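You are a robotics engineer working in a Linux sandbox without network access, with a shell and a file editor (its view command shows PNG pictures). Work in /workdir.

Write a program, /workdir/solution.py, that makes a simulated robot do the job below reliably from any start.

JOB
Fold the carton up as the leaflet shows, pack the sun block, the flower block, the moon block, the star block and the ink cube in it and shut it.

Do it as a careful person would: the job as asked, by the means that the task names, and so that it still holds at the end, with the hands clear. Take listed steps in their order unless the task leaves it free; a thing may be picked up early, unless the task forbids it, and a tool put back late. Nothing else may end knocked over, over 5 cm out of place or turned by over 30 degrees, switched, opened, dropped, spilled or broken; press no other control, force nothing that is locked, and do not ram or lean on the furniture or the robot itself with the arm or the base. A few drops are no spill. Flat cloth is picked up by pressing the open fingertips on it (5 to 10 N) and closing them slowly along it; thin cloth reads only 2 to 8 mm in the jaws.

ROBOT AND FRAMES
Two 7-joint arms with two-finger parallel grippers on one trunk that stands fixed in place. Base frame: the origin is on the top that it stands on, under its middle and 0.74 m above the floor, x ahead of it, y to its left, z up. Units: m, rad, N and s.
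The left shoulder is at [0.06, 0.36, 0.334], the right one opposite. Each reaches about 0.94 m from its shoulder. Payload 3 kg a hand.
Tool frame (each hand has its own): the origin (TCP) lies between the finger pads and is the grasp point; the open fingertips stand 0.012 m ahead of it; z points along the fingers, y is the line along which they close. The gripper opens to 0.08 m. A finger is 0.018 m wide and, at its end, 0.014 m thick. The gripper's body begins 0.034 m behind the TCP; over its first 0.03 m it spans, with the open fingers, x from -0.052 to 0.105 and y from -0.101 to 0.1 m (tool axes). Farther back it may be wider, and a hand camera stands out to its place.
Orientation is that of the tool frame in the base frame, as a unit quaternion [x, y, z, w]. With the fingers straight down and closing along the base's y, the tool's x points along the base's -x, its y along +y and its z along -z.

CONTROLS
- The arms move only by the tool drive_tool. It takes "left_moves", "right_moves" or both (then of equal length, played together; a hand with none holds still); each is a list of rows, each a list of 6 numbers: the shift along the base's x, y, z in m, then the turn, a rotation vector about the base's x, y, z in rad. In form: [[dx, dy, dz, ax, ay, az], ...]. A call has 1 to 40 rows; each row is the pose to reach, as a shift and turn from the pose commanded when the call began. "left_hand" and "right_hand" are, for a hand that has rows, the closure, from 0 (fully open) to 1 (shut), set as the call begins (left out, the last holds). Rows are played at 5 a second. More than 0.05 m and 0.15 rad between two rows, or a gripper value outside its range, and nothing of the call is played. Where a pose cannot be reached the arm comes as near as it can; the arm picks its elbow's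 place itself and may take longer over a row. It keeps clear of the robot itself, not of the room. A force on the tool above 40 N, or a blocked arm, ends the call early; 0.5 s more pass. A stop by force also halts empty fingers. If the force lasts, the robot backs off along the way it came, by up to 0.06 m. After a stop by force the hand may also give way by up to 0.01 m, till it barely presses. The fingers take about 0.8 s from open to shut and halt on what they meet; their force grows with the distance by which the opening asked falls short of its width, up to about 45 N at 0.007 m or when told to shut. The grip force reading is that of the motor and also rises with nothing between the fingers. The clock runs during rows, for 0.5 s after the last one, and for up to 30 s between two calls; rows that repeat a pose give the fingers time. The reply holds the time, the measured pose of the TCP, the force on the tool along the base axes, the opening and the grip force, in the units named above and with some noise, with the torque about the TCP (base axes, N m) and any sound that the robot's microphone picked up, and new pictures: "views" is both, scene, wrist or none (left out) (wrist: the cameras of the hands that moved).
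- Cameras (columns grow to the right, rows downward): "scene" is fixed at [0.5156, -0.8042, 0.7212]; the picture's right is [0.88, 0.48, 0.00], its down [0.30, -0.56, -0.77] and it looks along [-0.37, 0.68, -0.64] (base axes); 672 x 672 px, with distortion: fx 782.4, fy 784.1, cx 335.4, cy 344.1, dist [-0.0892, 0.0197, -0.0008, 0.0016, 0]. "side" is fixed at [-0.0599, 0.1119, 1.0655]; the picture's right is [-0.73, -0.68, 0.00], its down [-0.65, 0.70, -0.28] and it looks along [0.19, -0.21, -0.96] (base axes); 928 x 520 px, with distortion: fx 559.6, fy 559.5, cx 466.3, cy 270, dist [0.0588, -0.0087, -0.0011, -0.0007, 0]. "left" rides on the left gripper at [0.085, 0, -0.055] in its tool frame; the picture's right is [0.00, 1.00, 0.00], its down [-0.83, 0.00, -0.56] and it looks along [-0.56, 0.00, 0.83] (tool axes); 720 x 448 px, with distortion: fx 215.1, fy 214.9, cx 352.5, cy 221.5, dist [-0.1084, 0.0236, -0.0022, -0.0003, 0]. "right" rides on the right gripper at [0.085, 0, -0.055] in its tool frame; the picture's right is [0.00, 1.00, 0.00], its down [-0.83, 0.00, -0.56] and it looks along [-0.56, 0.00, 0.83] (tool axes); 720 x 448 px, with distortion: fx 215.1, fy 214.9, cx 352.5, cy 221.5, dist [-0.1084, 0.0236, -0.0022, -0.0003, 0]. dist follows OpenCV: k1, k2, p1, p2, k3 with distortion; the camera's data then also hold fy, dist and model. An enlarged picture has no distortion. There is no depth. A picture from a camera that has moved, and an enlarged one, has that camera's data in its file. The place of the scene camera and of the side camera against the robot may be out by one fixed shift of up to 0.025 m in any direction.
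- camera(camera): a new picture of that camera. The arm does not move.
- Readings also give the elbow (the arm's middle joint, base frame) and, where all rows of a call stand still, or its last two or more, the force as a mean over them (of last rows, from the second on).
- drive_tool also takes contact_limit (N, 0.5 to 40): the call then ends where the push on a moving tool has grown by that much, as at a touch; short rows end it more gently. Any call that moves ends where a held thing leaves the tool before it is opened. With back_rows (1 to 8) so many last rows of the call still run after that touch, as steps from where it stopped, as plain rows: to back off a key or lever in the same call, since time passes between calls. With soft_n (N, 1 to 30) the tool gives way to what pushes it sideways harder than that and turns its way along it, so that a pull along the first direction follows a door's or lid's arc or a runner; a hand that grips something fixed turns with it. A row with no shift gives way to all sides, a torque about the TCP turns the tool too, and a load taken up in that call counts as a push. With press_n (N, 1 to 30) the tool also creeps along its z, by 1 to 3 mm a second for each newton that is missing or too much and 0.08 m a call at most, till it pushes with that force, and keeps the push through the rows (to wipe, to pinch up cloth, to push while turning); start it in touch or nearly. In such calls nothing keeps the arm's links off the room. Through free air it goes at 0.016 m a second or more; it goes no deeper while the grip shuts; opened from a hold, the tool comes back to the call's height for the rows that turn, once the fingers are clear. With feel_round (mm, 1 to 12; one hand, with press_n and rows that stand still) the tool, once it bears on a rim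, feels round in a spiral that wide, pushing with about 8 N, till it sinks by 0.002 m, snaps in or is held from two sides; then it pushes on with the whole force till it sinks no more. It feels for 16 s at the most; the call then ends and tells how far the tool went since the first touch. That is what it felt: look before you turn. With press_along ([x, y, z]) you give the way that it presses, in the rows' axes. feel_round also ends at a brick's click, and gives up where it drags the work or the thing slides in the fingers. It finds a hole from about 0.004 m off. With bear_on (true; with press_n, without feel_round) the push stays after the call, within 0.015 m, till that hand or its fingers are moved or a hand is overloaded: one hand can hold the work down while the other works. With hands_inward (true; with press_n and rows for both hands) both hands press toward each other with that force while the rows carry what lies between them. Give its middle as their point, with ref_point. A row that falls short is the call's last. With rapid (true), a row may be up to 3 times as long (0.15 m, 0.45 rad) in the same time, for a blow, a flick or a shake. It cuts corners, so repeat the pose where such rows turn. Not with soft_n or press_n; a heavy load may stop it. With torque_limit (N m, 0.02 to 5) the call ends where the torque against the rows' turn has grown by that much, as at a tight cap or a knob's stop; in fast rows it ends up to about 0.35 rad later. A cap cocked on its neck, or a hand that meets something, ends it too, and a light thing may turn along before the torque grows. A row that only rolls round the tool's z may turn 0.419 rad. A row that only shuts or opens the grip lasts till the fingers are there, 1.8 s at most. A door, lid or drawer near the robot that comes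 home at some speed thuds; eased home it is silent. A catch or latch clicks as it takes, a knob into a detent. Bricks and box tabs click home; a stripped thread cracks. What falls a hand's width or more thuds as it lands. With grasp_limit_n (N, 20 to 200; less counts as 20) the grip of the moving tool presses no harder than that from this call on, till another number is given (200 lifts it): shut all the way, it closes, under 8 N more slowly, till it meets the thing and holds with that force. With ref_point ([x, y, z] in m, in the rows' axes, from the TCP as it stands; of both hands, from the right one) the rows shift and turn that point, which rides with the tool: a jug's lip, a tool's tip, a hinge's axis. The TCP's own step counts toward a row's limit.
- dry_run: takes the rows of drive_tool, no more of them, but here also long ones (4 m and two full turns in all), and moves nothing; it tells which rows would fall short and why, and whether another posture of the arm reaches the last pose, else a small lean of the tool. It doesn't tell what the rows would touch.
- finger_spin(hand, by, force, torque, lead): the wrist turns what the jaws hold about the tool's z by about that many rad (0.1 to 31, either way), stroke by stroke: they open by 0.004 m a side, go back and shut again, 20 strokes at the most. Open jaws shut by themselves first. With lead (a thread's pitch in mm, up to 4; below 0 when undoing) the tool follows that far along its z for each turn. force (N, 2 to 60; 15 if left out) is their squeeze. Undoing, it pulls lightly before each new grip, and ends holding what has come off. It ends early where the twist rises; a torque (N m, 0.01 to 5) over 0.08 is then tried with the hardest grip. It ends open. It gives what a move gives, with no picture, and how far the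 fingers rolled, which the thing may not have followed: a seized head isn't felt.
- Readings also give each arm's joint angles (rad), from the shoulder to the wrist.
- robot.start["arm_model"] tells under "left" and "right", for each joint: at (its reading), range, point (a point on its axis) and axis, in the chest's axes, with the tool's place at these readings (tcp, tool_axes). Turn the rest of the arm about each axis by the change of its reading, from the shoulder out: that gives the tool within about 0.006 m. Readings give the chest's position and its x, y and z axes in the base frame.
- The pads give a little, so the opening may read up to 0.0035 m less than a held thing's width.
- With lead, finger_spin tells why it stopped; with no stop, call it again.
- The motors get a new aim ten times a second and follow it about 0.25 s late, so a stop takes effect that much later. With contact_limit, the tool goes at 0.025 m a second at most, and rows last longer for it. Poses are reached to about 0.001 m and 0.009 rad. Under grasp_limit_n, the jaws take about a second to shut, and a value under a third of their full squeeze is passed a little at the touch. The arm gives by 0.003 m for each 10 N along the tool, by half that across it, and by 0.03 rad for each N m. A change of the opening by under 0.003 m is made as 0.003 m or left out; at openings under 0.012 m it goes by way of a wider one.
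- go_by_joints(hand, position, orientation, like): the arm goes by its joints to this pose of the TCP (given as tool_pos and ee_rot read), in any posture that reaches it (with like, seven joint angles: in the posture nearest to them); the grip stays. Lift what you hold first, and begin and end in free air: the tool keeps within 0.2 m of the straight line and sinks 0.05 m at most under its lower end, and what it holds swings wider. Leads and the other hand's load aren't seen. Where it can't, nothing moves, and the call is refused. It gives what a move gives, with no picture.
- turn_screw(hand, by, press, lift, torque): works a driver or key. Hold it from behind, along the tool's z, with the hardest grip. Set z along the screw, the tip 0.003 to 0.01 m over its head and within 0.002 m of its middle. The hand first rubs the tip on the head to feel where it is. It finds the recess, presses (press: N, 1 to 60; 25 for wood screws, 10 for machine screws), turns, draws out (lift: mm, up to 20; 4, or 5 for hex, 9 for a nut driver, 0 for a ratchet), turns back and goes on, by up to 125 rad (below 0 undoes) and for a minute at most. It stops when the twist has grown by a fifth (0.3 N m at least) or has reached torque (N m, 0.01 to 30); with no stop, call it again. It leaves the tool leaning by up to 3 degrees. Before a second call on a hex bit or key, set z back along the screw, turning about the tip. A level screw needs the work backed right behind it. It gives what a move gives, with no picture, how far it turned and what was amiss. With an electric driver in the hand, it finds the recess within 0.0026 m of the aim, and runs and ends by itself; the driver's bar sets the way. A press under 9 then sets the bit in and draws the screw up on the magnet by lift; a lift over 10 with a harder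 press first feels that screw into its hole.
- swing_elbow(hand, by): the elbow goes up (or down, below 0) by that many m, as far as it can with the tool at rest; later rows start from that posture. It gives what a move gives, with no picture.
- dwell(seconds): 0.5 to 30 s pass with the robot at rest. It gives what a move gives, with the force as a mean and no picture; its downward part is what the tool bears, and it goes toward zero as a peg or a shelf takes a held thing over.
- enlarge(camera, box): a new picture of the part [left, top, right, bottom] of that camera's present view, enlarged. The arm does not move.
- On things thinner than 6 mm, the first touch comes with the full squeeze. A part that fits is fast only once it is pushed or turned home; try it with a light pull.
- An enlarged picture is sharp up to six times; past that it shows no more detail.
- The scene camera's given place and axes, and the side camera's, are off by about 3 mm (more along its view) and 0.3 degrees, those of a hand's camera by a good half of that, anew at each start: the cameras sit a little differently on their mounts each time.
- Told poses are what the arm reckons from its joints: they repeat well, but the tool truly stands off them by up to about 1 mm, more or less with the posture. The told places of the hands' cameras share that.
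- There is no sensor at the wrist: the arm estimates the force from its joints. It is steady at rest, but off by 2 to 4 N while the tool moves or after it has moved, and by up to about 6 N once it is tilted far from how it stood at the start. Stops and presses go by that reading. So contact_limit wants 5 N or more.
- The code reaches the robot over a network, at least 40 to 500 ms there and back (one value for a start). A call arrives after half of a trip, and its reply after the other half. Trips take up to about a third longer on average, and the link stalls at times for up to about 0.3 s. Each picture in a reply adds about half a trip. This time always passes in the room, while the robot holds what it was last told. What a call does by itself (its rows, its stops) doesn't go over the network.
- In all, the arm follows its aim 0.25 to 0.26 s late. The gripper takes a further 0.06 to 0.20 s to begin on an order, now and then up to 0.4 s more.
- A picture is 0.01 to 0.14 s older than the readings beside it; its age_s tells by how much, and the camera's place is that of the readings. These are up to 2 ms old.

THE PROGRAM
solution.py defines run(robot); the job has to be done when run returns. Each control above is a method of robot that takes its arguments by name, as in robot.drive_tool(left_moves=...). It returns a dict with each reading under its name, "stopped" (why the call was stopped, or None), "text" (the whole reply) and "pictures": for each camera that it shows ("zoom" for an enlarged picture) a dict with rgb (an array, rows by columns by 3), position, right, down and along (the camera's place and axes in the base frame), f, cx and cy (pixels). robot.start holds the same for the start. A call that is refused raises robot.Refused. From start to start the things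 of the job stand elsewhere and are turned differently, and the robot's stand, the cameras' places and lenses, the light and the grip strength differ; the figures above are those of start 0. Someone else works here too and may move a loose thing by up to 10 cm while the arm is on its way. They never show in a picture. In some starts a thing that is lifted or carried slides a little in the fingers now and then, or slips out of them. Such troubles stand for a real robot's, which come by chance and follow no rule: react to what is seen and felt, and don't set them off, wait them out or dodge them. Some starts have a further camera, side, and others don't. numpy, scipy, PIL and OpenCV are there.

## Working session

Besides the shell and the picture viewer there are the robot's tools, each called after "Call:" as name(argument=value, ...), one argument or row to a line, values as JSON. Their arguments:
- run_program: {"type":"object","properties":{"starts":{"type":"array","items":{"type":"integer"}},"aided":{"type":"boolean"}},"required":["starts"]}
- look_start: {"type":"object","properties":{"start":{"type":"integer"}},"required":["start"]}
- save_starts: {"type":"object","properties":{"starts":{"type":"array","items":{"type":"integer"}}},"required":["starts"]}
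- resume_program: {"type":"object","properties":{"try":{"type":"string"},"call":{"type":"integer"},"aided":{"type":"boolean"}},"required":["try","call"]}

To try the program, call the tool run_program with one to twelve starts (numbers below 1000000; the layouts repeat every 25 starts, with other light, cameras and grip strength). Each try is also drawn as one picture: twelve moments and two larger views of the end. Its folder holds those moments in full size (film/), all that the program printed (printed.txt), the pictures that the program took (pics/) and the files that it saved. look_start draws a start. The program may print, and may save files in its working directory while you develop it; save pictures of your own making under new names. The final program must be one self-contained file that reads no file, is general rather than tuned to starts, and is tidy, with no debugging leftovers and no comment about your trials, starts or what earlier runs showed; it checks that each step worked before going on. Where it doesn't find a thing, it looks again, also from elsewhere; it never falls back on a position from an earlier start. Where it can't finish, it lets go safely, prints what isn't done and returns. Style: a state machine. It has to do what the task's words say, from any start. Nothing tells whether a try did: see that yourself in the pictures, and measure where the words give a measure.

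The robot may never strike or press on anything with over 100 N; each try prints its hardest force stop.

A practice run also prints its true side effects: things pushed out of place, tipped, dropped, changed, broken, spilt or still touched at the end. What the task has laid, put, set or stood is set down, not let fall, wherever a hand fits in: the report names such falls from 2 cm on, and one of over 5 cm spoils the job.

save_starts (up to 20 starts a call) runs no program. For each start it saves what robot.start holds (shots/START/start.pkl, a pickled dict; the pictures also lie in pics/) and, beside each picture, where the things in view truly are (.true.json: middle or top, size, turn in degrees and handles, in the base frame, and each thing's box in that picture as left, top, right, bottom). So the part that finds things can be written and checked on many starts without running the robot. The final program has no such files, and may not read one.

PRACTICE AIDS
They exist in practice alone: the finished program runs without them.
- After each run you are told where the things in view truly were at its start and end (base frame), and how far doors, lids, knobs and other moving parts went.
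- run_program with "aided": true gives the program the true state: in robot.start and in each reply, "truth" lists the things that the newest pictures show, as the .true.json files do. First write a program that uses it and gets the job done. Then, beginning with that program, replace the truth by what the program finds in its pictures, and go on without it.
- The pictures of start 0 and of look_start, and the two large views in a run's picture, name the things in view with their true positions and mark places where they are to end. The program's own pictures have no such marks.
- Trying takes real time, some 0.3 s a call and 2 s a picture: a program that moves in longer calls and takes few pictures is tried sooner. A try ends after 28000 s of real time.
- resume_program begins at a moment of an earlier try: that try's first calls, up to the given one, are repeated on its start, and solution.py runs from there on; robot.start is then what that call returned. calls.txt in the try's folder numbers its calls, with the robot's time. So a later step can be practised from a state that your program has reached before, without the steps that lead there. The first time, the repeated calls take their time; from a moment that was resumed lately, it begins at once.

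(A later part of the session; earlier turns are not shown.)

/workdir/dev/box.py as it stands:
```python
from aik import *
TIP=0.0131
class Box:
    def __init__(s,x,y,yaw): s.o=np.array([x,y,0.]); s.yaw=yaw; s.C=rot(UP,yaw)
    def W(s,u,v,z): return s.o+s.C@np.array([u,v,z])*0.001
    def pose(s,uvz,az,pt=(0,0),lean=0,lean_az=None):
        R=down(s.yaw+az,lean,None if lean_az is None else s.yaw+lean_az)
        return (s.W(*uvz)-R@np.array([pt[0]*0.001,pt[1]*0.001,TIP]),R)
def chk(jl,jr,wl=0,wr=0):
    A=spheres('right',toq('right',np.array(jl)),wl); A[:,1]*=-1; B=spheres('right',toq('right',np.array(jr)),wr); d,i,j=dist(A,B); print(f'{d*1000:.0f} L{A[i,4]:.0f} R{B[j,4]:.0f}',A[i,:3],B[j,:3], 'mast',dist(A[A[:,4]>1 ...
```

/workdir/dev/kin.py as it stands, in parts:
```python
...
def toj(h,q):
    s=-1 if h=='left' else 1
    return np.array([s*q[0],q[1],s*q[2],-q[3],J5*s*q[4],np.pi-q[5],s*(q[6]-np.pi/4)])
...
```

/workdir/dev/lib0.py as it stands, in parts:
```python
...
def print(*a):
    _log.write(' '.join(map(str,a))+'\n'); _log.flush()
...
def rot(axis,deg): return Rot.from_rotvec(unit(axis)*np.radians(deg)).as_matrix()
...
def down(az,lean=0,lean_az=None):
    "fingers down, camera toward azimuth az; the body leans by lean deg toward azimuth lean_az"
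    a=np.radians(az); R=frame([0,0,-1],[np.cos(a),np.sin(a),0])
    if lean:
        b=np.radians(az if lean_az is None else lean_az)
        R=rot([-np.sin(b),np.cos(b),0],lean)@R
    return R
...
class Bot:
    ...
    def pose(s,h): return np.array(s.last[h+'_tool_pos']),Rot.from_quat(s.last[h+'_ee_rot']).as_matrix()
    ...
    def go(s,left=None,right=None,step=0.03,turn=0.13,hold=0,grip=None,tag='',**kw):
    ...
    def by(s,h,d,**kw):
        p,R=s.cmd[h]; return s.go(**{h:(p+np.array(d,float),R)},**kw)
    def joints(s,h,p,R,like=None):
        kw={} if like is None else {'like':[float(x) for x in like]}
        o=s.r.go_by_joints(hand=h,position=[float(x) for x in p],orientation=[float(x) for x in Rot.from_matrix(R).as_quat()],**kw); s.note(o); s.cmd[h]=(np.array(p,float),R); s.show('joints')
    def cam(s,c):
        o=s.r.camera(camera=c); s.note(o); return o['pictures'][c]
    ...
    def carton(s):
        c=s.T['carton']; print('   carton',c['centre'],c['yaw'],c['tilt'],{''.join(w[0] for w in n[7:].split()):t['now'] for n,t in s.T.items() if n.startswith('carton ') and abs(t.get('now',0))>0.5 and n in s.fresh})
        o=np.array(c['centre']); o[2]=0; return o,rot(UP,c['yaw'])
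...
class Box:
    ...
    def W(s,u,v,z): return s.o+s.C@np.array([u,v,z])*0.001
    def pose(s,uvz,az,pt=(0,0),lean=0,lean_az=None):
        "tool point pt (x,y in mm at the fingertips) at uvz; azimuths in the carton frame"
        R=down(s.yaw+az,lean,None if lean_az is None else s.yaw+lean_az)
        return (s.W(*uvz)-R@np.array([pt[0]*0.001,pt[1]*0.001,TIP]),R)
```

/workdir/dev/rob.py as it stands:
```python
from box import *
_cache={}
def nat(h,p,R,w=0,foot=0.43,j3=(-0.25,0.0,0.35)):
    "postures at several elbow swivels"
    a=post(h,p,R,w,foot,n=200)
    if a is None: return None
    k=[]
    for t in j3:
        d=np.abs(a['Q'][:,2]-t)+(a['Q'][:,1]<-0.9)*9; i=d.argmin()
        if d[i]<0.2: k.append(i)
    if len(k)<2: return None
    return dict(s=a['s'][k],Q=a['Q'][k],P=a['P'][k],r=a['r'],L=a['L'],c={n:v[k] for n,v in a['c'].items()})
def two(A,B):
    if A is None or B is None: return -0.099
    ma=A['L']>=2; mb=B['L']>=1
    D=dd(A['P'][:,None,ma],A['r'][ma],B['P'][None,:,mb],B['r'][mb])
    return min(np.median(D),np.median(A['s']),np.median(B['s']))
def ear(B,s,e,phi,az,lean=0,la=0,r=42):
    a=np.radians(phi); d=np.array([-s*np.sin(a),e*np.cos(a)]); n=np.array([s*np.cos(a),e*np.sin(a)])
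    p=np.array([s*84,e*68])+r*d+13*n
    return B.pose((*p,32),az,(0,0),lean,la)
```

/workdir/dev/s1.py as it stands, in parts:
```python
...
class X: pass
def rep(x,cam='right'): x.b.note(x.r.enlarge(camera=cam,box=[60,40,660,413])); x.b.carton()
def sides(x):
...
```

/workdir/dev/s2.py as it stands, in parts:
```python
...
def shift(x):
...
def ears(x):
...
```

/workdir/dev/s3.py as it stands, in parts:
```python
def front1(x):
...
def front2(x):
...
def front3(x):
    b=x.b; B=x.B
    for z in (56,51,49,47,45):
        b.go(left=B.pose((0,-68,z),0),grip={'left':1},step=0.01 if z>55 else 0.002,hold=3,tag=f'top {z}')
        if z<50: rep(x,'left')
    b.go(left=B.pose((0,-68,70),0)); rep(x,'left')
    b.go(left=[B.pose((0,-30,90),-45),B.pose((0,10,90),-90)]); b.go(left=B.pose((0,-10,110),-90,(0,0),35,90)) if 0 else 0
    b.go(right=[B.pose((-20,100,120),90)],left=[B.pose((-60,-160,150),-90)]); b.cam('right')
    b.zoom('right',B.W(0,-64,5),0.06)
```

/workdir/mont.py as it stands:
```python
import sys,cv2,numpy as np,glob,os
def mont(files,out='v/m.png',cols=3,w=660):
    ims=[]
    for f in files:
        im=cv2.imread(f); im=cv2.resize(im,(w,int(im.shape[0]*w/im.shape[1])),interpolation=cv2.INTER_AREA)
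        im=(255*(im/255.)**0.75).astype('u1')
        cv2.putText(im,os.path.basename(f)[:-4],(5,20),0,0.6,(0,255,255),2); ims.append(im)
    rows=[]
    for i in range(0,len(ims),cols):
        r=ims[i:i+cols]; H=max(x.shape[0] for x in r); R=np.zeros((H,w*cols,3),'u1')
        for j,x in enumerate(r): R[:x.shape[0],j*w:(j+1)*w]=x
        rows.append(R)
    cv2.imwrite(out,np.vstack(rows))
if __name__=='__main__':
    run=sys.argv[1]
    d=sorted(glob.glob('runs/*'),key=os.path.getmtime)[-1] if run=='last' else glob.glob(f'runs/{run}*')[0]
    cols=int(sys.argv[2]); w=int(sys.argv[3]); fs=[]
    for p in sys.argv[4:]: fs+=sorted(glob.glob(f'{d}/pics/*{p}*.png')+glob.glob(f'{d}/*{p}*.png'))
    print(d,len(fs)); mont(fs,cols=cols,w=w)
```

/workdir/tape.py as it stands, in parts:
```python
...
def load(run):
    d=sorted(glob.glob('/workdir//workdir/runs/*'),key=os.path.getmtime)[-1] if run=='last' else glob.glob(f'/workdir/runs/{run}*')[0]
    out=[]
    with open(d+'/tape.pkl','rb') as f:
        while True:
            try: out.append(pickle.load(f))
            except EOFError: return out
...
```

View /workdir/v/rect.png

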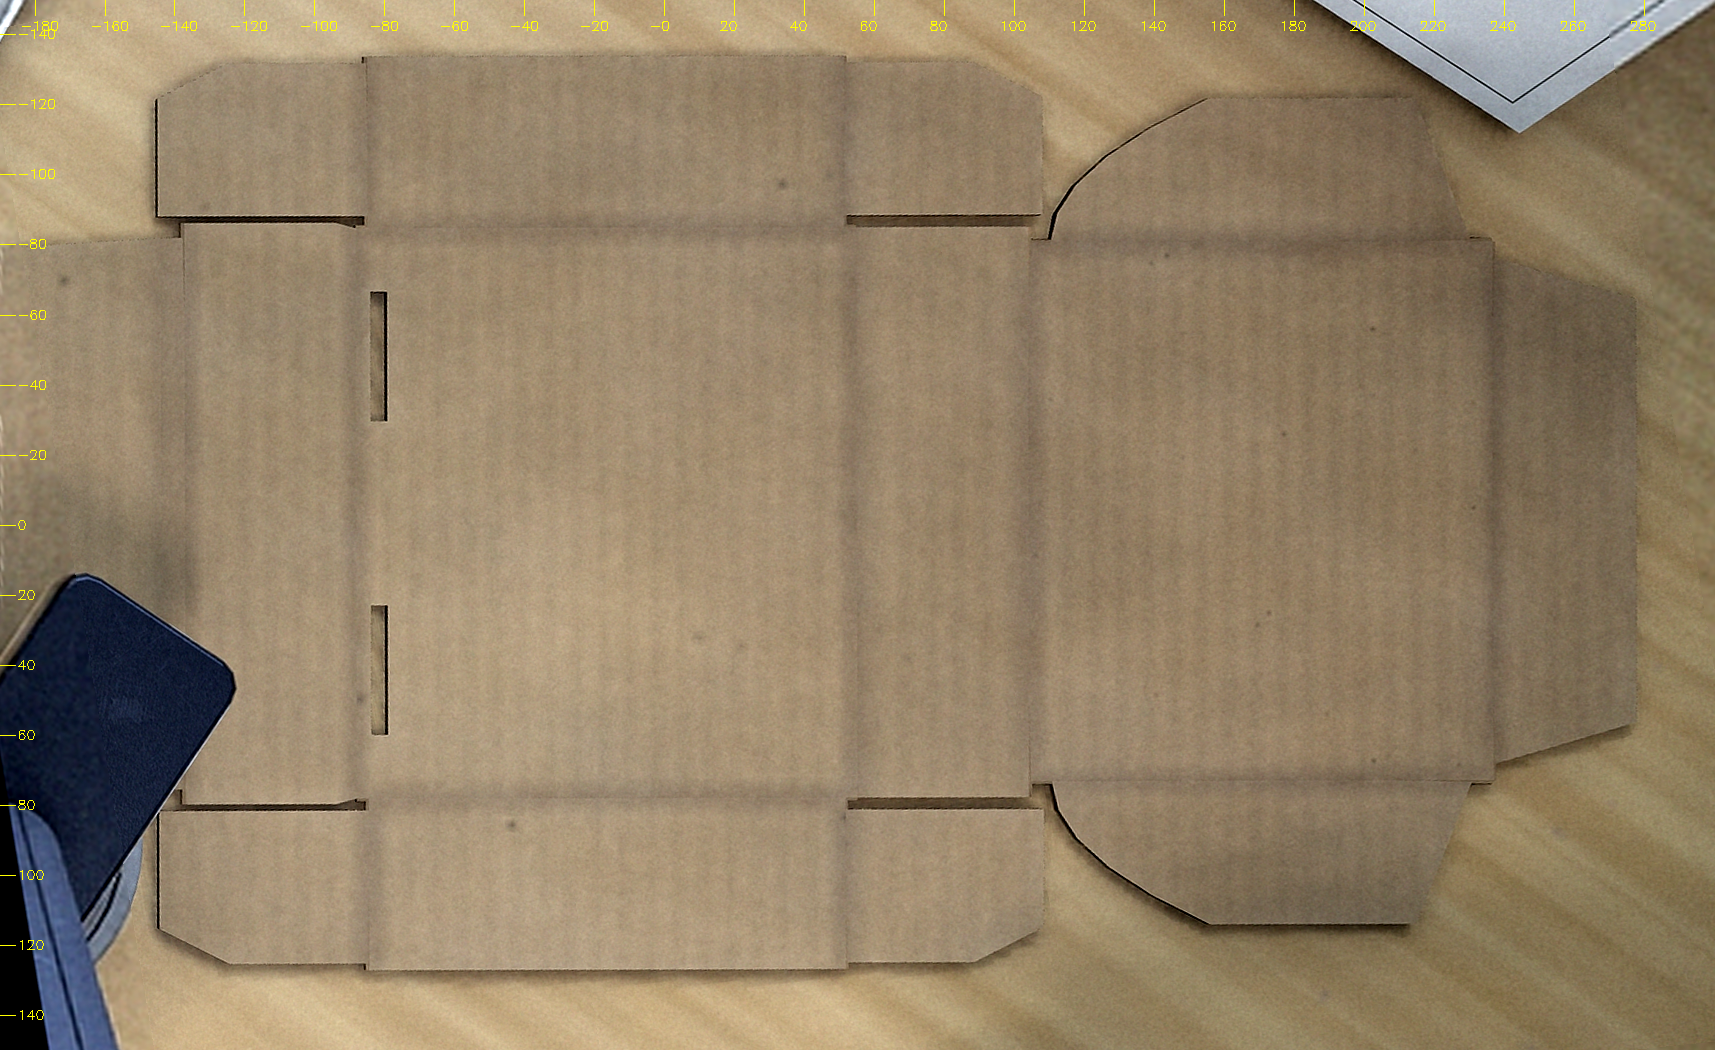

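```bash
cd /workdir/dev; cat > st.py <<'E'
from rob import *
def info(a):
    if a is None: return 'NONE'
    i=np.argsort(a['s'])[len(a['s'])//2]; q=toj('right',a['Q'][len(a['s'])//2])
    return f"{why(a,i)} q={np.round(q,1).tolist()}".replace(', ',',')
def ck(name,L=None,R=None,wl=0,wr=0,foot=0.42):
    A=nat('left',*L,w=wl,foot=foot) if L else None; B=nat('right',*R,w=wr,foot=foot) if R else None
    s=''
    if A is not None and B is not None:
        ma=A['L']>=2; mb=B['L']>=1
        s=f"arms={np.median(dd(A['P'][:,None,ma],A['r'][ma],B['P'][None,:,mb],B['r'][mb]))*1000:.0f}"
    print(name,s,'L['+info(A)+']' if L else '','R['+info(B)+']' if R else '')
def lidpt(psi,r,h=0):
    a=np.radians(psi); return 71.5+r*np.cos(a)-h*np.sin(a),1.5+r*np.sin(a)+h*np.cos(a)
E
cat > t6.py <<'E'
from st import *
for cx,cy in ((0.26,-0.02),(0.26,0.04)):
    B=Box(cx,cy,180); print('==',cx,cy)
    for u in (-82,82):
      for az in (90,270):
        for lean in (0,30): ck(f'hold u{u} az{az} l{lean}',L=B.pose((u,-35,32),az,(0,0),lean,270))
    for az in (0,180,90,270):
        for lean in (15,35): ck(f'seat az{az} l{lean}',R=B.pose((-40,300,35),az,(0,0),lean,90))
    L=B.pose((-82,-35,32),270,(0,0),30,270)
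    for az in (0,180):
        for d in (80,110,145):
            v,z=lidpt(35,182); a=np.radians(d); ck(f'twist az{az} d{d}',L=L,R=B.pose((0,v+10*np.cos(a),z+10*np.sin(a)),az,(0,0),90-d,90))
E
python3 t6.py
```

```text
== 0.26 -0.02
hold u-82 az90 l0  L[leaf=34 q=[0.5,0.4,0.3,2.5,-0.4,0.3,-3.5]] 
hold u-82 az90 l30  L[leaf=29 lim=23 q=[0.5,0.5,0.0,2.6,-1.1,-0.5,-3.1]] 
hold u-82 az270 l0  L[leaf=34 q=[0.9,0.3,0.0,2.6,-0.0,0.2,-0.7]] 
hold u-82 az270 l30  L[leaf=29 lim=24 q=[0.5,0.5,0.0,2.6,-1.1,-0.5,0.0]] 
hold u82 az90 l0  L[mast=-2 q=[1.2,0.2,-0.0,2.8,0.0,0.1,-3.5]] 
hold u82 az90 l30  L[NONE] 
hold u82 az270 l0  L[mast=-2 q=[1.3,0.2,-0.0,2.8,0.0,0.1,-0.3]] 
hold u82 az270 l30  L[NONE] 
seat az0 l15   R[NONE]
seat az0 l35   R[NONE]
seat az180 l15   R[NONE]
seat az180 l35   R[NONE]
seat az90 l15   R[NONE]
seat az90 l35   R[NONE]
seat az270 l15   R[NONE]
seat az270 l35   R[NONE]
twist az0 d80  L[leaf=29 lim=24 q=[0.5,0.5,0.0,2.6,-1.1,-0.5,0.0]] R[NONE]
twist az0 d110  L[leaf=29 lim=24 q=[0.5,0.5,0.0,2.6,-1.1,-0.5,0.0]] R[NONE]
twist az0 d145 arms=75 L[leaf=29 lim=24 q=[0.5,0.5,0.0,2.6,-1.1,-0.5,0.0]] R[ q=[1.1,0.1,-0.1,2.7,-0.5,1.2,1.4]]
twist az180 d80  L[leaf=29 lim=24 q=[0.5,0.5,0.0,2.6,-1.1,-0.5,0.0]] R[NONE]
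twist az180 d110  L[leaf=29 lim=24 q=[0.5,0.5,0.0,2.6,-1.1,-0.5,0.0]] R[NONE]
twist az180 d145 arms=75 L[leaf=29 lim=24 q=[0.5,0.5,0.0,2.6,-1.1,-0.5,0.0]] R[ q=[1.0,0.1,-0.0,2.7,-0.5,1.3,-1.8]]
== 0.26 0.04
hold u-82 az90 l0  L[leaf=34 lim=27 q=[0.3,0.3,0.3,2.7,-0.5,0.2,-3.6]] 
hold u-82 az90 l30  L[leaf=30 lim=33 q=[-0.0,0.5,0.4,2.7,-0.9,-0.4,-3.5]] 
hold u-82 az270 l0  L[leaf=34 q=[0.8,0.3,0.0,2.7,-0.0,0.2,-0.8]] 
hold u-82 az270 l30  L[leaf=30 q=[0.0,0.5,0.3,2.7,-0.9,-0.4,-0.4]] 
hold u82 az90 l0  L[mast=32 q=[0.6,0.2,0.3,2.9,-0.8,0.1,-2.9]] 
hold u82 az90 l30  L[NONE] 
hold u82 az270 l0  L[mast=32 lim=33 q=[1.2,0.2,-0.0,3.0,0.0,0.0,-0.4]] 
hold u82 az270 l30  L[NONE] 
seat az0 l15   R[NONE]
seat az0 l35   R[NONE]
seat az180 l15   R[NONE]
seat az180 l35   R[NONE]
seat az90 l15   R[NONE]
seat az90 l35   R[NONE]
seat az270 l15   R[NONE]
seat az270 l35   R[NONE]
twist az0 d80  L[leaf=30 q=[0.0,0.5,0.3,2.7,-0.9,-0.4,-0.4]] R[NONE]
twist az0 d110 arms=135 L[leaf=30 q=[0.0,0.5,0.3,2.7,-0.9,-0.4,-0.4]] R[lim=30 q=[0.8,-0.2,0.0,2.9,-0.3,0.7,1.1]]
twist az0 d145 arms=75 L[leaf=30 q=[0.0,0.5,0.3,2.7,-0.9,-0.4,-0.4]] R[ q=[1.1,0.2,-0.1,2.6,-0.4,1.3,1.4]]
twist az180 d80  L[leaf=30 q=[0.0,0.5,0.3,2.7,-0.9,-0.4,-0.4]] R[NONE]
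twist az180 d110 arms=135 L[leaf=30 q=[0.0,0.5,0.3,2.7,-0.9,-0.4,-0.4]] R[lim=30 q=[0.8,-0.2,-0.0,2.9,-0.3,0.7,-2.0]]
twist az180 d145 arms=75 L[leaf=30 q=[0.0,0.5,0.3,2.7,-0.9,-0.4,-0.4]] R[ q=[1.1,0.2,-0.0,2.5,-0.4,1.3,-1.8]]
```

```bash
cd /workdir; cat top.py; python3 - <<'E'
import json,glob
for s in range(25):
    T={}
    for f in glob.glob(f'shots/{s}/pics/*.true.json'):
        t=json.load(open(f))
        for x in (t if isinstance(t,list) else t.get('things',t)): T[x['name']]=x
    o=[]
    for n,x in T.items():
        if n.startswith('carton') and n!='carton' or 'block' in n or 'cube' in n: continue
        c=x.get('centre',x.get('top')); 
        o.append(f"{n.split()[-1][:7]}({c[0]:.2f},{c[1]:.2f}"+(f",{x['yaw']:.0f}" if n in('carton','box folding leaflet','order tray') else '')+")")
    print(s,' '.join(sorted(o)))
E
```

```text
import sys,pickle,numpy as np,cv2
sys.path.insert(0,'dev')
from kin import project
def top(c,z=0,x=(-0.3,0.9),y=(-0.75,0.6),res=0.0025):
    X,Y=np.meshgrid(np.arange(x[0],x[1],res),np.arange(y[1],y[0],-res))
    P=np.stack([X,Y,X*0+z],-1); u,v,d=project(c,P)
    D=P-np.array(c['position']); bad=(d<0.01)|(np.hypot(D@np.array(c['right']),D@np.array(c['down']))>2.2*d); u[bad]=-9
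    im=cv2.remap(c['rgb'][...,::-1].copy(),u.astype('f4'),v.astype('f4'),1); im=(255*(im/255.)**0.75).astype('u1')
    for a in np.arange(np.ceil(x[0]*10),x[1]*10): i=int((a/10-x[0])/res); im[::4,i]=(0,255,255); cv2.putText(im,f'{a:.0f}',(i,12),0,0.4,(0,255,255))
    for a in np.arange(np.ceil(y[0]*10),y[1]*10): i=int((y[1]-a/10)/res)-1; im[i,::4]=(0,255,255); cv2.putText(im,f'{a:.0f}',(0,i),0,0.4,(0,255,255))
    return im
if __name__=='__main__':
    ims=[]
    for a in sys.argv[1:]:
        s,cam=a.split(':'); d=pickle.load(open(f'shots/{s}/start.pkl','rb')); im=top(d['pictures'][cam]); cv2.putText(im,a,(20,40),0,0.7,(0,0,255),2); ims.append(im)
    while len(ims)%4: ims.append(ims[0]*0)
    cv2.imwrite('v/m.png',np.vstack([np.hstack(ims[i:i+4]) for i in range(0,len(ims),4)]))
0 basket(0.48,0.29) carton(0.14,-0.17,165) leaflet(0.46,-0.24,-96) t-shirt(0.48,0.30)
1 carton(0.14,0.15,-4) dial(0.65,-0.70) fan(0.65,-0.78) vanes(0.65,-0.73)
2 basket(0.48,0.29) carton(0.13,-0.15,-179) leaflet(0.47,-0.15,-84) t-shirt(0.48,0.30)
3 basket(0.48,0.29) carton(0.15,-0.14,166) leaflet(0.45,-0.19,-101) t-shirt(0.48,0.30)
4 basket(0.48,0.29) carton(0.12,-0.16,151) leaflet(0.42,-0.20,-90) t-shirt(0.48,0.30)
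5 basket(0.48,0.34) carton(0.18,-0.11,-146) leaflet(0.51,-0.05,-89) t-shirt(0.48,0.35)
6 basket(0.48,0.29) carton(0.14,-0.12,174) leaflet(0.42,-0.25,-88) t-shirt(0.48,0.30)
7 basket(0.48,0.29) carton(0.11,-0.19,162) leaflet(0.40,-0.26,-91) t-shirt(0.48,0.30)
8 basket(0.48,0.34) carton(0.13,-0.15,172) leaflet(0.40,-0.23,-95) t-shirt(0.48,0.35)
9 basket(0.48,0.34) carton(0.19,-0.11,148) leaflet(0.50,-0.11,-99) t-shirt(0.48,0.35)
10 basket(0.48,0.34) carton(0.16,-0.11,-173) leaflet(0.50,-0.12,-83) t-shirt(0.48,0.35)
11 basket(0.48,0.29) carton(0.14,-0.20,-176) leaflet(0.45,-0.18,-81) t-shirt(0.48,0.30)
12 basket(0.48,0.34) carton(0.19,-0.15,172) leaflet(0.50,-0.06,-84) t-shirt(0.48,0.35)
13 basket(0.48,0.29) carton(0.12,-0.14,170) leaflet(0.41,-0.17,-91) t-shirt(0.48,0.30)
14 basket(0.48,0.34) carton(0.21,-0.12,167) leaflet(0.52,-0.09,-91) t-shirt(0.48,0.35)
15 basket(0.48,0.34) carton(0.16,-0.12,-171) leaflet(0.52,-0.06,-91) t-shirt(0.48,0.35)
16 basket(0.48,0.34) carton(0.13,-0.14,-179) leaflet(0.42,-0.17,-96) t-shirt(0.48,0.35)
17 basket(0.48,0.29) carton(0.15,-0.18,169) leaflet(0.45,-0.19,-78) t-shirt(0.48,0.30)
18 basket(0.48,0.34) carton(0.16,-0.14,147) leaflet(0.42,-0.22,-96) t-shirt(0.48,0.35)
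19 basket(0.48,0.34) carton(0.18,-0.13,173) leaflet(0.51,-0.09,-89) t-shirt(0.48,0.35)
20 basket(0.48,0.34) carton(0.24,-0.09,-165) leaflet(0.52,-0.05,-88) t-shirt(0.48,0.35) tray(0.16,0.15,-5)
21 basket(0.48,0.34) carton(0.15,-0.15,166) leaflet(0.43,-0.18,-102) t-shirt(0.48,0.35)
22 basket(0.48,0.29) carton(0.18,-0.18,-152) leaflet(0.48,-0.21,-79) pad(0.51,-0.62) t-shirt(0.48,0.30)
23 basket(0.48,0.34) carton(0.17,-0.09,160) leaflet(0.46,-0.05,-87) t-shirt(0.48,0.35)
24 carton(0.17,0.13,15) dial(0.65,-0.70) vanes(0.65,-0.73)
```

```bash
cd /workdir; python3 -c "
from mont import mont
mont([f'shots/{s}/pics/000_scene.png' for s in (0,2,3,5,7,9,11,12,18,22,23,1)],cols=4,w=480)"
```

```text
(no output)
```

View /workdir/v/m.png

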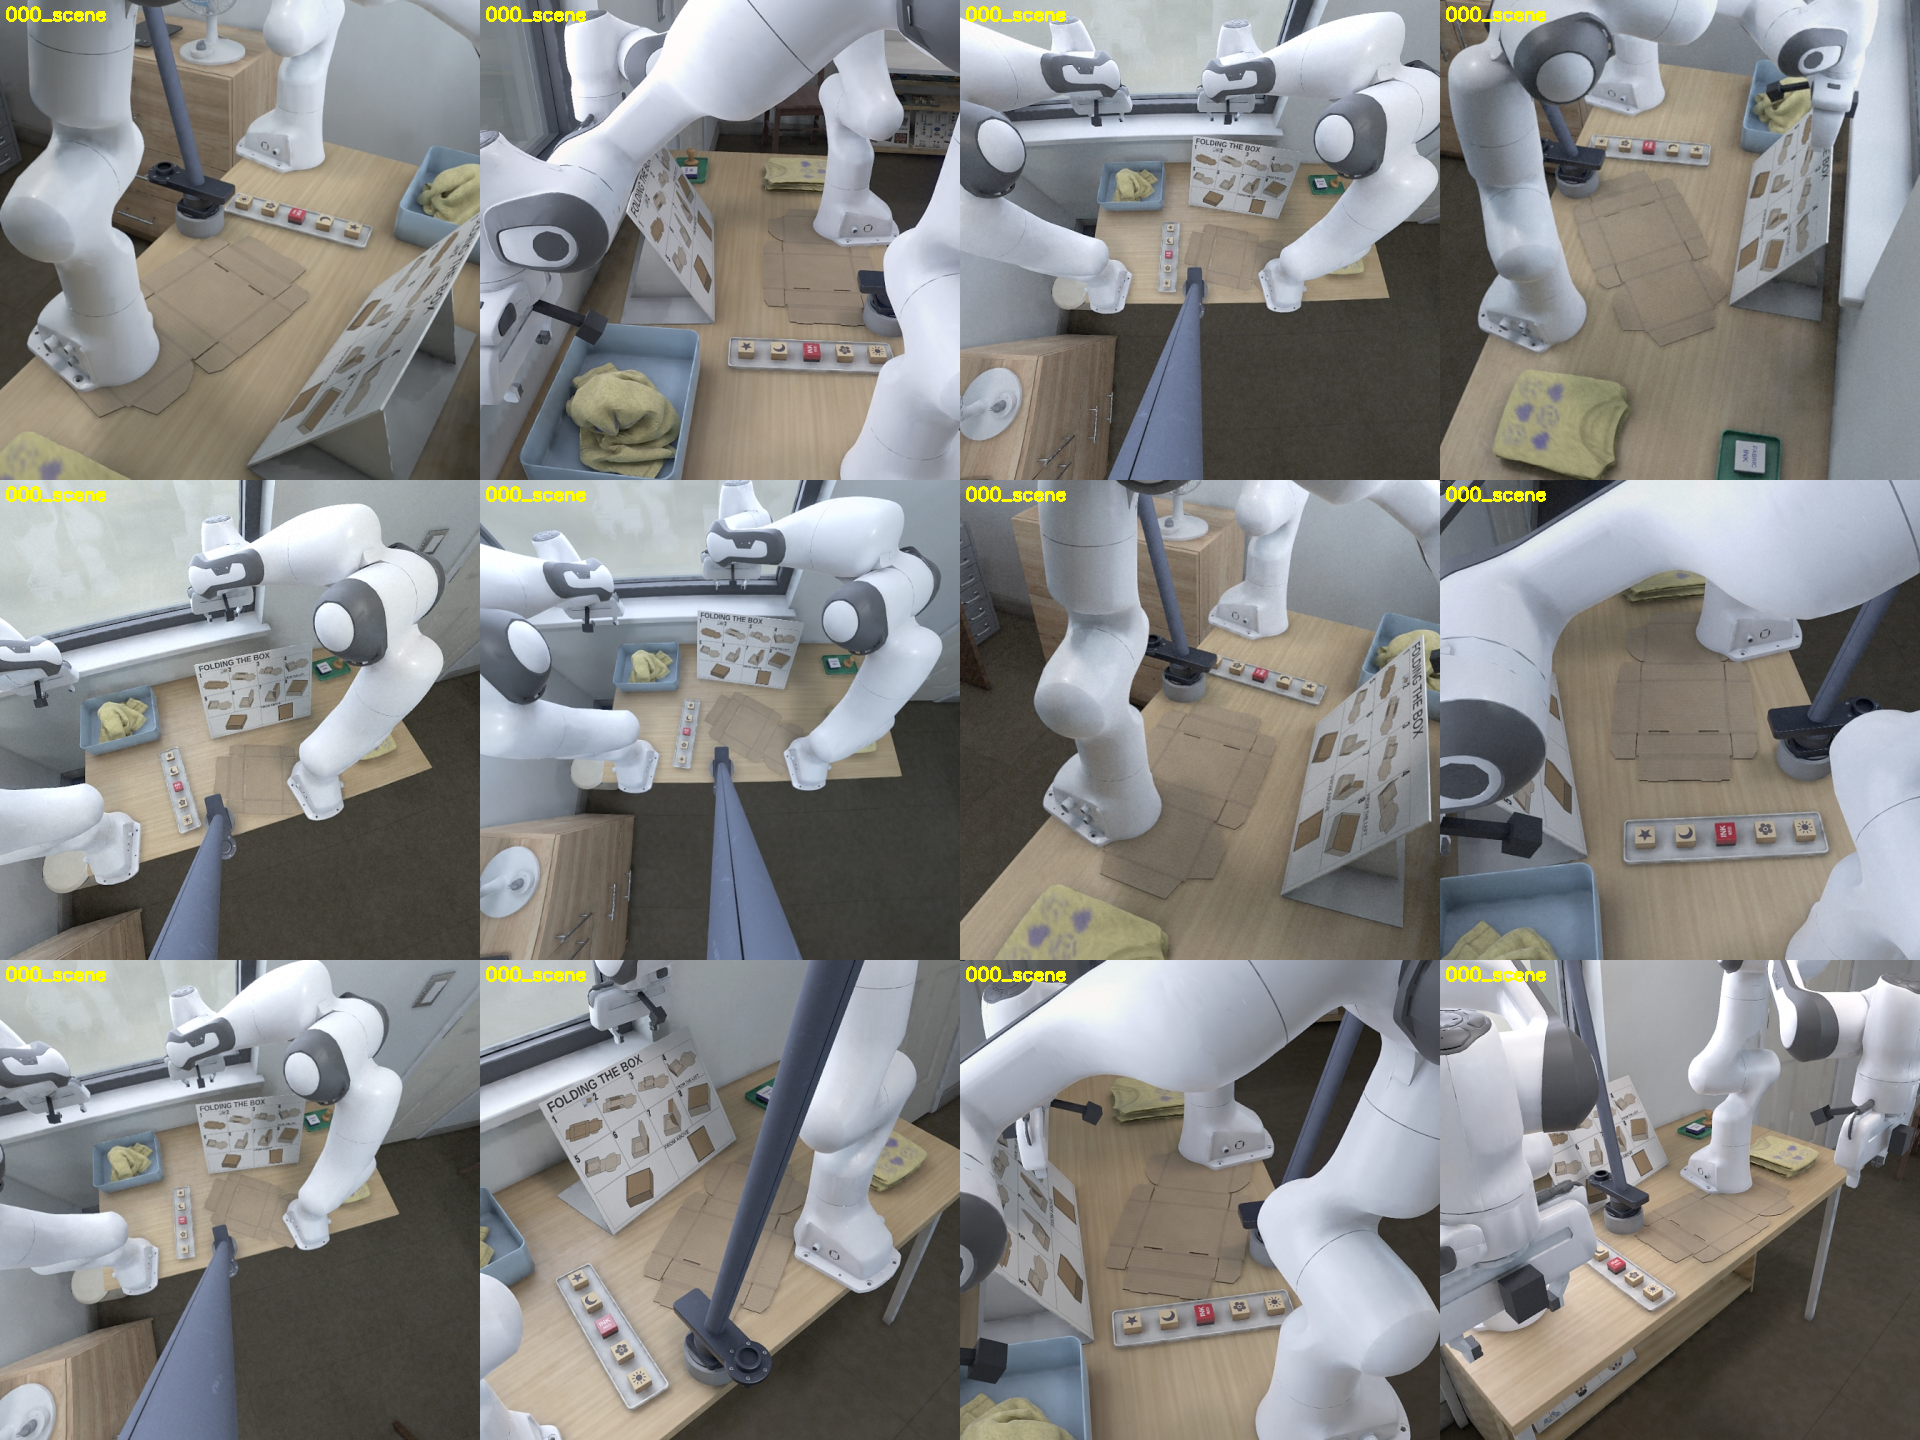

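```bash
cd /workdir; python3 - <<'E'
s=open('dev/s3.py').read()
i=s.index("    b.go(left=[B.pose((0,-30,90),-45)")
open('dev/s3.py','w').write(s[:i])
E
cat > dev/s4.py <<'E'
def about(B,pose,vz,deg):
    "turn a pose about the carton's u axis through (v,z); deg>0 lifts the front"
    Q=rot(B.C[:,0],-deg); c=B.W(0,*vz); return (c+Q@(pose[0]-c),Q@pose[1])
def rock(x,top=70):
    b=x.b; B=x.B
    b.by('right',[0,-0.03,0.16])
    b.joints('right',np.array([0.3,-0.6,0.33]),down(135),like=[-0.8,0,0,2.4,0,0.7,0])
    def G(z,B): return B.pose((-82,-40,z),270,(0,0),25,270)
    b.go(left=[B.pose((-40,-60,90),-45),G(70,B)],grip={'left':0.65})
    b.go(left=G(31,B),step=0.015); b.go(left=G(31,B),grip={'left':1},hold=4)
    B=x.B=Box(0.25,-0.03,180); P=G(31,B)
    b.go(left=P,step=0.01,hold=1,tag='moved'); rep(x,'left')
    t0=0
    for t in (5,10,15,20,30,45,top):
        b.go(left=[about(B,P,(71.5,1.5),a) for a in np.linspace(t0,t,5)[1:]],step=0.01,hold=2,tag=f'rock {t}'); t0=t; print(b.last['left_ft_torque']); rep(x,'left')
    x.r.dwell(seconds=5); b.cam('scene')
    b.go(left=[about(B,P,(71.5,1.5),a) for a in np.linspace(top,0,12)[1:]],step=0.015,hold=2,tag='back'); rep(x,'left')
    b.go(left=P,grip={'left':0.65},hold=3); b.go(left=G(80,B)); b.cam('scene'); b.carton()
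E
cat > dev/e18.py <<'E'
def run(robot):
    x=X(); x.r=robot; b=x.b=Bot(robot)
    sides(x); shift(x); ears(x); front1(x); front2(x); front3(x); rock(x)
E
./fk e18 040 158 -v
```

```text
159  r=[347,-233,252] q=[-2.4,0.7,2.7,2.9,-0.2,0.8,-1.0] | r lim 8J4@1/6
160 joints r=[300,-600,330] q=[-0.8,-0.7,0.0,2.7,0.0,1.1,-0.0] | 
161  l=[347,-24,82] q=[0.0,0.5,0.9,2.6,0.3,-0.1,-1.1] | 
162  l=[347,-24,43] q=[0.1,0.6,0.7,2.6,0.3,-0.2,-1.2] | 
163  l=[347,-24,43] q=[0.1,0.6,0.7,2.6,0.3,-0.2,-1.2] | 
164  l=[332,16,43] q=[-0.0,0.6,0.8,2.7,0.3,-0.3,-1.2] | 
166  l=[332,12,53] q=[0.1,0.5,0.7,2.7,0.3,-0.1,-1.1] | 
168  l=[332,7,62] q=[0.4,0.3,0.5,2.7,0.4,-0.0,-1.1] | 
170  l=[332,1,72] q=[0.6,0.3,0.3,2.6,0.3,0.1,-0.9] | 
172  l=[332,-5,80] q=[0.8,0.2,0.1,2.6,0.1,0.2,-0.8] | 
174  l=[332,-21,96] q=[1.0,0.2,-0.0,2.5,-0.1,0.5,-0.5] | 
176  l=[332,-48,113] q=[1.1,0.3,-0.0,2.2,-0.2,0.9,-0.4] | 
178  l=[332,-100,125] q=[1.2,0.7,-0.0,1.6,-0.3,1.6,-0.3] | 
182  l=[332,16,43] q=[-0.1,0.6,0.9,2.7,0.5,-0.3,-1.5] | 
184  l=[332,16,43] q=[-0.1,0.6,0.9,2.7,0.5,-0.3,-1.5] | 
185  l=[332,16,92] q=[-0.2,0.4,1.1,2.7,0.6,-0.1,-1.4] | 

end
```

Call:
resume_program(
  try="040_start20",
  call=158,
  aided=true,
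)

```text
start 20: the program ran to its end; ended at 352 s after 28 calls; force stops 0; side effects: order tray was pushed out of place; picture: runs/041_start20/film.png
truly, at the start (base frame, m): carton middle [0.244, -0.093, 0.002], turned -165.0 degrees; sun block middle [0.041, 0.163, 0.014], turned -95.0 degrees; carton inside top [0.245, -0.095, 0.003], turned -165.0 degrees; flower block middle [0.102, 0.158, 0.014], turned -95.0 degrees; moon block middle [0.223, 0.149, 0.014], turned -95.0 degrees; star block middle [0.284, 0.144, 0.014], turned -95.0 degrees; ink cube middle [0.162, 0.153, 0.014], turned -95.0 degrees; box folding leaflet middle [0.515, -0.046, 0.133], turned -88.0 degrees; yellow t-shirt middle [0.481, 0.35, 0.036], its own corners (two of the hem, then the upper outer ends) [[0.402, 0.345, 0.005], [0.474, 0.353, 0.005], [0.53, 0.251, 0.005], [0.426, 0.426, 0.005]], the middle of its top edge [0.565, 0.327, 0.009], 20% lying open; blue basket middle [0.478, 0.34, 0.04], turned -90.0 degrees; carton left side middle [0.347, -0.066, 0.002], turned to -0.0 degrees (shut 90.0, open 0.0); carton left front ear middle [0.322, 0.028, 0.002], turned to -0.0 degrees (shut 90.0, open 0.0); carton left back ear middle [0.371, -0.159, 0.002], turned to 0.0 degrees (shut 90.0, open 0.0); order tray middle [0.162, 0.153, 0.005], turned -5.0 degrees
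truly, at the end (base frame, m): carton middle [0.252, -0.031, 0.002], turned -180.0 degrees; sun block middle [0.038, 0.21, 0.014], turned -89.0 degrees; carton inside top [0.252, -0.033, 0.003], turned -180.0 degrees; flower block middle [0.099, 0.211, 0.014], turned -89.0 degrees; moon block middle [0.221, 0.213, 0.014], turned -89.0 degrees; star block middle [0.282, 0.213, 0.014], turned -89.0 degrees; ink cube middle [0.16, 0.211, 0.014], turned -89.0 degrees; carton left side middle [0.333, -0.031, 0.026], turned to 89.6 degrees (shut 90.0, open 0.0); carton wall top middle [0.251, 0.037, 0.051], turned to 84.0 degrees (shut 90.0, open 0.0); carton inner wall middle [0.251, 0.033, 0.027], turned to 95.1 degrees (shut 90.0, open 0.0); carton front wall middle [0.251, 0.041, 0.026], turned to 89.4 degrees (shut 90.0, open 0.0); carton left back ear middle [0.306, -0.102, 0.026], turned to 83.6 degrees (shut 90.0, open 0.0); carton right front ear middle [0.199, 0.037, 0.027], turned to 89.6 degrees (shut 90.0, open 0.0); carton back wall middle [0.252, -0.125, 0.013], turned to 27.2 degrees (shut 90.0, open 0.0); carton right side middle [0.17, -0.032, 0.026], turned to 88.9 degrees (shut 90.0, open 0.0); carton right back ear middle [0.197, -0.1, 0.027], turned to 88.9 degrees (shut 90.0, open 0.0)
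truly, parts that move: carton left side turns from 90 (shut) to 0 (open) degrees: -0 at the start, -0 to 89.7 on the way, 89.6 at the end; carton left front ear turns from 90 (shut) to 0 (open) degrees: -0 at the start, -0 to 90.8 on the way, 89.6 at the end; carton left back ear turns from 90 (shut) to 0 (open) degrees: 0 at the start, 0 to 88 on the way, 83.6 at the end; carton wall top turns from 90 (shut) to 0 (open) degrees: 77.4 at the start, 77.4 to 84 on the way, 84 at the end; carton inner wall turns from 90 (shut) to 0 (open) degrees: 101.5 at the start, 95.1 to 101.5 on the way, 95.1 at the end; carton front wall turns from 90 (shut) to 0 (open) degrees: 89.6 at the start, 89.4 to 90.5 on the way, 89.4 at the end; carton right front ear turns from 90 (shut) to 0 (open) degrees: 89.6 at the start, 89.6 to 90.8 on the way, 89.6 at the end; carton left lid wing turns from 90 (shut) to 0 (open) degrees: 0.2 at the start, 0.2 to 0.2 on the way, 0.2 at the end
```

```bash
cd /workdir; ./lg
```

```text
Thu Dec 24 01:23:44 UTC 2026
/workdir/runs/041_start20

=== live from here
 carton [0.265, -0.071, 0.002] -180.0 0 {'ls': 88.9, 'lfe': 89.6, 'lbe': 82.3, 'rs': 88.9, 'rfe': 89.6, 'fw': 89.4, 'wt': 84.0, 'iw': 95.1}
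[joints] #160 t=315.8 l p=265 -3 83 e=0.1 -0.6 0.1 F=-0 -0 -2 op=0 r p=300 -600 330 e=0.0 -0.4 -0.1 F=1 -1 1 op=32
[moved] #164 t=324.3 l p=332 15 43 e=0.3 -0.4 0.5 F=-0 -3 -1 op=3
 carton [0.252, -0.031, 0.002] -180.0 0 {'ls': 89.4, 'lfe': 89.6, 'lbe': 82.3, 'rs': 88.9, 'rfe': 89.6, 'fw': 89.4, 'wt': 84.0, 'iw': 95.1}
[rock 5] #166 t=326.3 l p=332 11 53 e=0.5 -0.6 -0.1 F=0 -1 -1 op=3
[-0.14, 0.19, -0.01]
 carton [0.251, -0.031, 0.008] -180.0 5 {'ls': 89.6, 'lfe': 89.6, 'lbe': 82.3, 'rs': 88.9, 'rfe': 89.6, 'bw': 4.1, 'fw': 89.4, 'wt': 84.0, 'iw': 95.1}
[rock 10] #168 t=328.4 l p=332 6 63 e=0.3 -0.6 0.0 F=-0 -1 -2 op=3
[-0.22, 0.0, -0.02]
 carton [0.251, -0.032, 0.014] -180.0 10 {'ls': 89.7, 'lfe': 89.6, 'lbe': 82.3, 'rs': 88.9, 'rfe': 89.6, 'bw': 8.4, 'fw': 89.4, 'wt': 84.0, 'iw': 95.1}
[rock 15] #170 t=330.4 l p=332 1 72 e=0.5 -0.0 0.5 F=0 -1 1 op=3
[-0.24, 0.06, 0.03]
 carton [0.251, -0.033, 0.021] -180.0 14 {'ls': 89.7, 'lfe': 89.6, 'lbe': 82.3, 'rs': 88.9, 'rfe': 89.6, 'bw': 11.9, 'fw': 89.4, 'wt': 84.0, 'iw': 95.1}
[rock 20] #172 t=332.5 l p=333 -6 81 e=0.8 -0.3 0.6 F=0 0 1 op=3
[-0.42, 0.08, -0.01]
 carton [0.252, -0.035, 0.027] 180.0 19 {'ls': 89.7, 'lfe': 89.6, 'lbe': 82.3, 'rs': 88.9, 'rfe': 89.6, 'bw': 16.4, 'fw': 89.4, 'wt': 84.0, 'iw': 95.1}
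[rock 30] #174 t=334.6 l p=332 -21 97 e=0.3 -0.3 0.9 F=1 1 1 op=3
[-0.35, 0.23, 0.09]
 carton [0.251, -0.042, 0.038] 180.0 28 {'ls': 89.4, 'lfe': 89.6, 'lbe': 82.8, 'rs': 88.9, 'rfe': 89.6, 'bw': 25.2, 'fw': 89.4, 'wt': 84.0, 'iw': 95.1}
[rock 45] #176 t=336.6 l p=332 -48 114 e=-0.1 -0.4 0.6 F=1 3 2 op=3
[-0.59, 0.29, 0.07]
 carton [0.251, -0.053, 0.052] 180.0 43 {'ls': 89.2, 'lfe': 89.6, 'lbe': 85.3, 'rs': 88.9, 'rfe': 89.6, 'bw': 40.9, 'fw': 89.4, 'wt': 84.0, 'iw': 95.1}
[rock 70] #178 t=339.4 l p=332 -101 127 e=0.2 -0.5 1.0 F=1 4 6 op=2
[-0.54, 0.29, 0.07]
 carton [0.251, -0.079, 0.068] 179.0 68 {'ls': 89.2, 'lfe': 89.6, 'lbe': 88.0, 'rs': 88.9, 'rfe': 89.6, 'bw': 68.3, 'fw': 89.4, 'wt': 84.0, 'iw': 95.1}
[back] #182 t=348.7 l p=333 15 44 e=0.8 -0.2 1.2 F=0 -2 2 op=3
 carton [0.251, -0.032, 0.003] -180.0 1 {'ls': 89.6, 'lfe': 89.6, 'lbe': 83.7, 'rs': 88.9, 'rfe': 89.6, 'bw': 27.5, 'fw': 89.4, 'wt': 84.0, 'iw': 95.1}
 carton [0.252, -0.031, 0.002] -180.0 0 {'ls': 89.6, 'lfe': 89.6, 'lbe': 83.6, 'rs': 88.9, 'rfe': 89.6, 'bw': 27.2, 'fw': 89.4, 'wt': 84.0, 'iw': 95.1}
```

```bash
cd /workdir; ls runs | tail -3; ls runs/041_start20/pics; python3 mont.py 041 2 660 scene
```

```text
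039_start20
040_start20
041_start20
202_zoom.json
202_zoom.png
210_zoom.json
210_zoom.png
212_zoom.json
212_zoom.png
214_zoom.json
214_zoom.png
216_zoom.json
216_zoom.png
219_zoom.json
219_zoom.png
221_zoom.json
221_zoom.png
223_zoom.json
223_zoom.png
225_zoom.json
225_zoom.png
227_scene.json
227_scene.png
229_zoom.json
229_zoom.png
232_scene.json
232_scene.png
runs/041_start20 2
```

View /workdir/v/m.png

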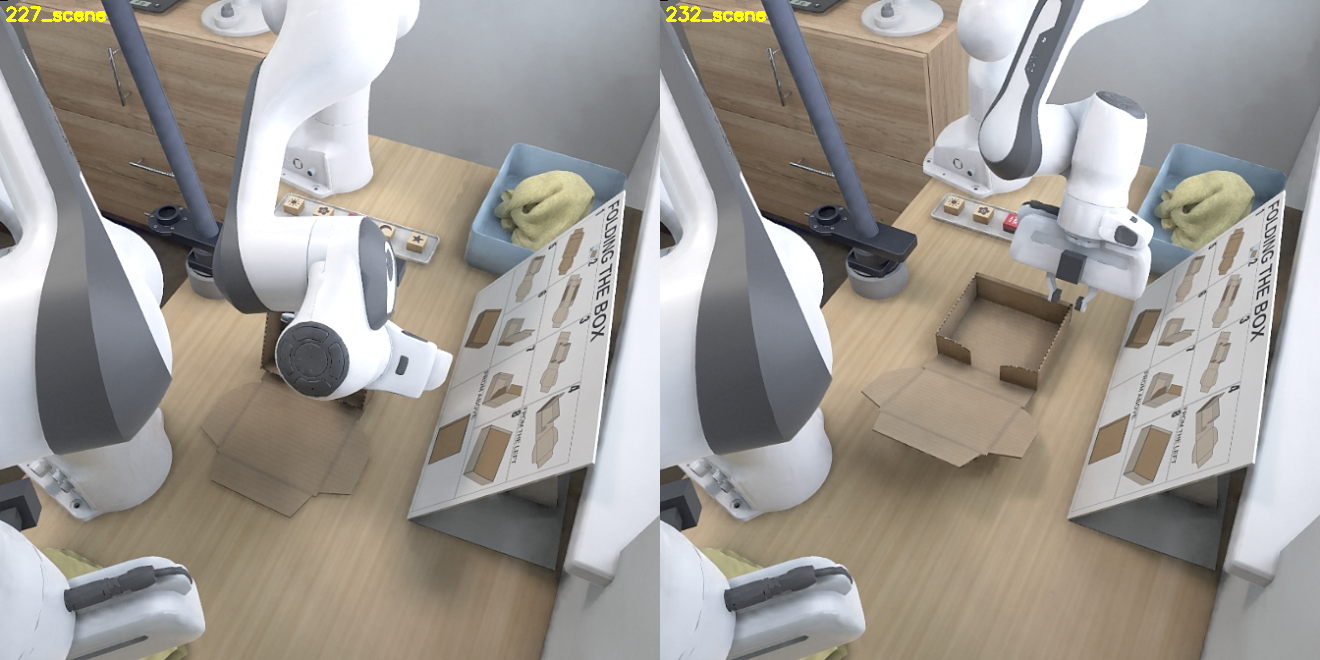

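```bash
cd /workdir; cat >> dev/s4.py <<'E'
def rock2(x):
    b=x.b; B=x.B
    def G(z,B): return B.pose((-82,-40,z),270,(0,0),25,270)
    b.go(left=G(31,B),step=0.015); b.go(left=G(31,B),grip={'left':1},hold=4); P=G(31,B)
    b.go(left=[about(B,P,(71.5,1.5),a) for a in np.linspace(0,94,14)[1:]],step=0.015,hold=2,tag='rock'); rep(x,'left')
    x.r.dwell(seconds=10); b.cam('scene')
    b.go(left=[about(B,P,(71.5,1.5),a) for a in np.linspace(94,0,14)[1:]],step=0.015,hold=2,tag='back'); rep(x,'left')
    b.go(left=P,grip={'left':0.65},hold=3); b.go(left=G(80,B)); b.cam('scene'); b.carton()
def lidpt(psi,r,h=0):
    a=np.radians(psi); return 71.5+r*np.cos(a)-h*np.sin(a),1.5+r*np.sin(a)+h*np.cos(a)
def twist(x):
    b=x.b; B=x.B
    def F(psi,d,r=15,u=-20):
        v,z=lidpt(psi,182.2); a=np.radians(d); return B.pose((u,v+r*np.cos(a),z+r*np.sin(a)),0,(0,0),90-d,90)
    b.go(left=[B.pose((-50,-20,200),-45),F(45,80,90),F(45,55,65)],grip={'left':0}); b.cam('scene')
    b.go(left=F(45,55),step=0.015); b.go(left=F(45,55),grip={'left':1},hold=4,tag='pinched'); rep(x,'left')
    d0=55
    for psi,d in ((45,90),(45,125),(42,158)):
        b.go(left=[F(psi,a) for a in np.linspace(d0,d,5)[1:]],turn=0.1,hold=1,tag=f'twist {d}'); d0=d; b.cam('scene'); b.carton()
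    x.r.dwell(seconds=10)
    b.go(left=[F(45,a) for a in np.linspace(158,115,5)[1:]],turn=0.1,hold=1)
    b.go(left=F(45,115),grip={'left':0.3},hold=3); b.go(left=F(45,115,70)); b.cam('scene'); b.carton()
E
cat > dev/e19.py <<'E'
def run(robot):
    x=X(); x.r=robot; b=x.b=Bot(robot)
    sides(x); shift(x); ears(x); front1(x); front2(x); front3(x); rock(x); rock2(x); twist(x)
E
./fk e19 041 186 -v
```

```text
187  l=[332,16,43] q=[-0.0,0.6,0.8,2.7,0.3,-0.3,-1.2] | 
188  l=[332,16,43] q=[-0.0,0.6,0.8,2.7,0.3,-0.3,-1.2] | 
189  l=[332,-151,115] q=[1.3,1.4,-0.1,0.6,-0.3,2.3,-0.5] | arms 16L5R2@23/28
193  l=[332,16,43] q=[-0.1,0.6,0.9,2.7,0.5,-0.3,-1.4] | arms 17L5R2@1/28
195  l=[332,16,43] q=[-0.1,0.6,0.9,2.7,0.5,-0.3,-1.4] | 
196  l=[332,16,92] q=[-0.2,0.4,1.1,2.7,0.5,-0.1,-1.3] | 
198  l=[270,-275,194] q=[1.1,1.1,0.6,0.7,-0.6,2.0,1.4] | arms -5L5R2@19/20
200  l=[270,-246,153] q=[0.9,1.0,0.6,1.1,-0.6,1.8,1.5] | arms -24L5R2@3/4
201  l=[270,-246,153] q=[0.9,1.0,0.6,1.1,-0.6,1.8,1.5] | arms -24L5R2@0/5
203  l=[270,-230,158] q=[0.5,0.6,0.8,1.9,-0.6,0.9,1.6] | arms -15L5R2@0/9
205  l=[270,-214,153] q=[0.5,0.5,0.6,2.3,-0.9,-0.1,1.8] | 
207  l=[270,-211,134] q=[0.9,0.8,0.1,2.3,-0.6,-1.1,1.6] | l lim -143J6@7/9
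210  l=[270,-218,156] q=[0.2,0.6,0.9,2.2,-1.0,0.3,1.8] | l lim -106J6@0/9
211  l=[270,-218,156] q=[0.2,0.6,0.9,2.2,-1.0,0.3,1.8] | 
212  l=[270,-195,205] q=[-0.0,0.5,1.1,2.3,-0.8,0.3,1.7] | 

end
```

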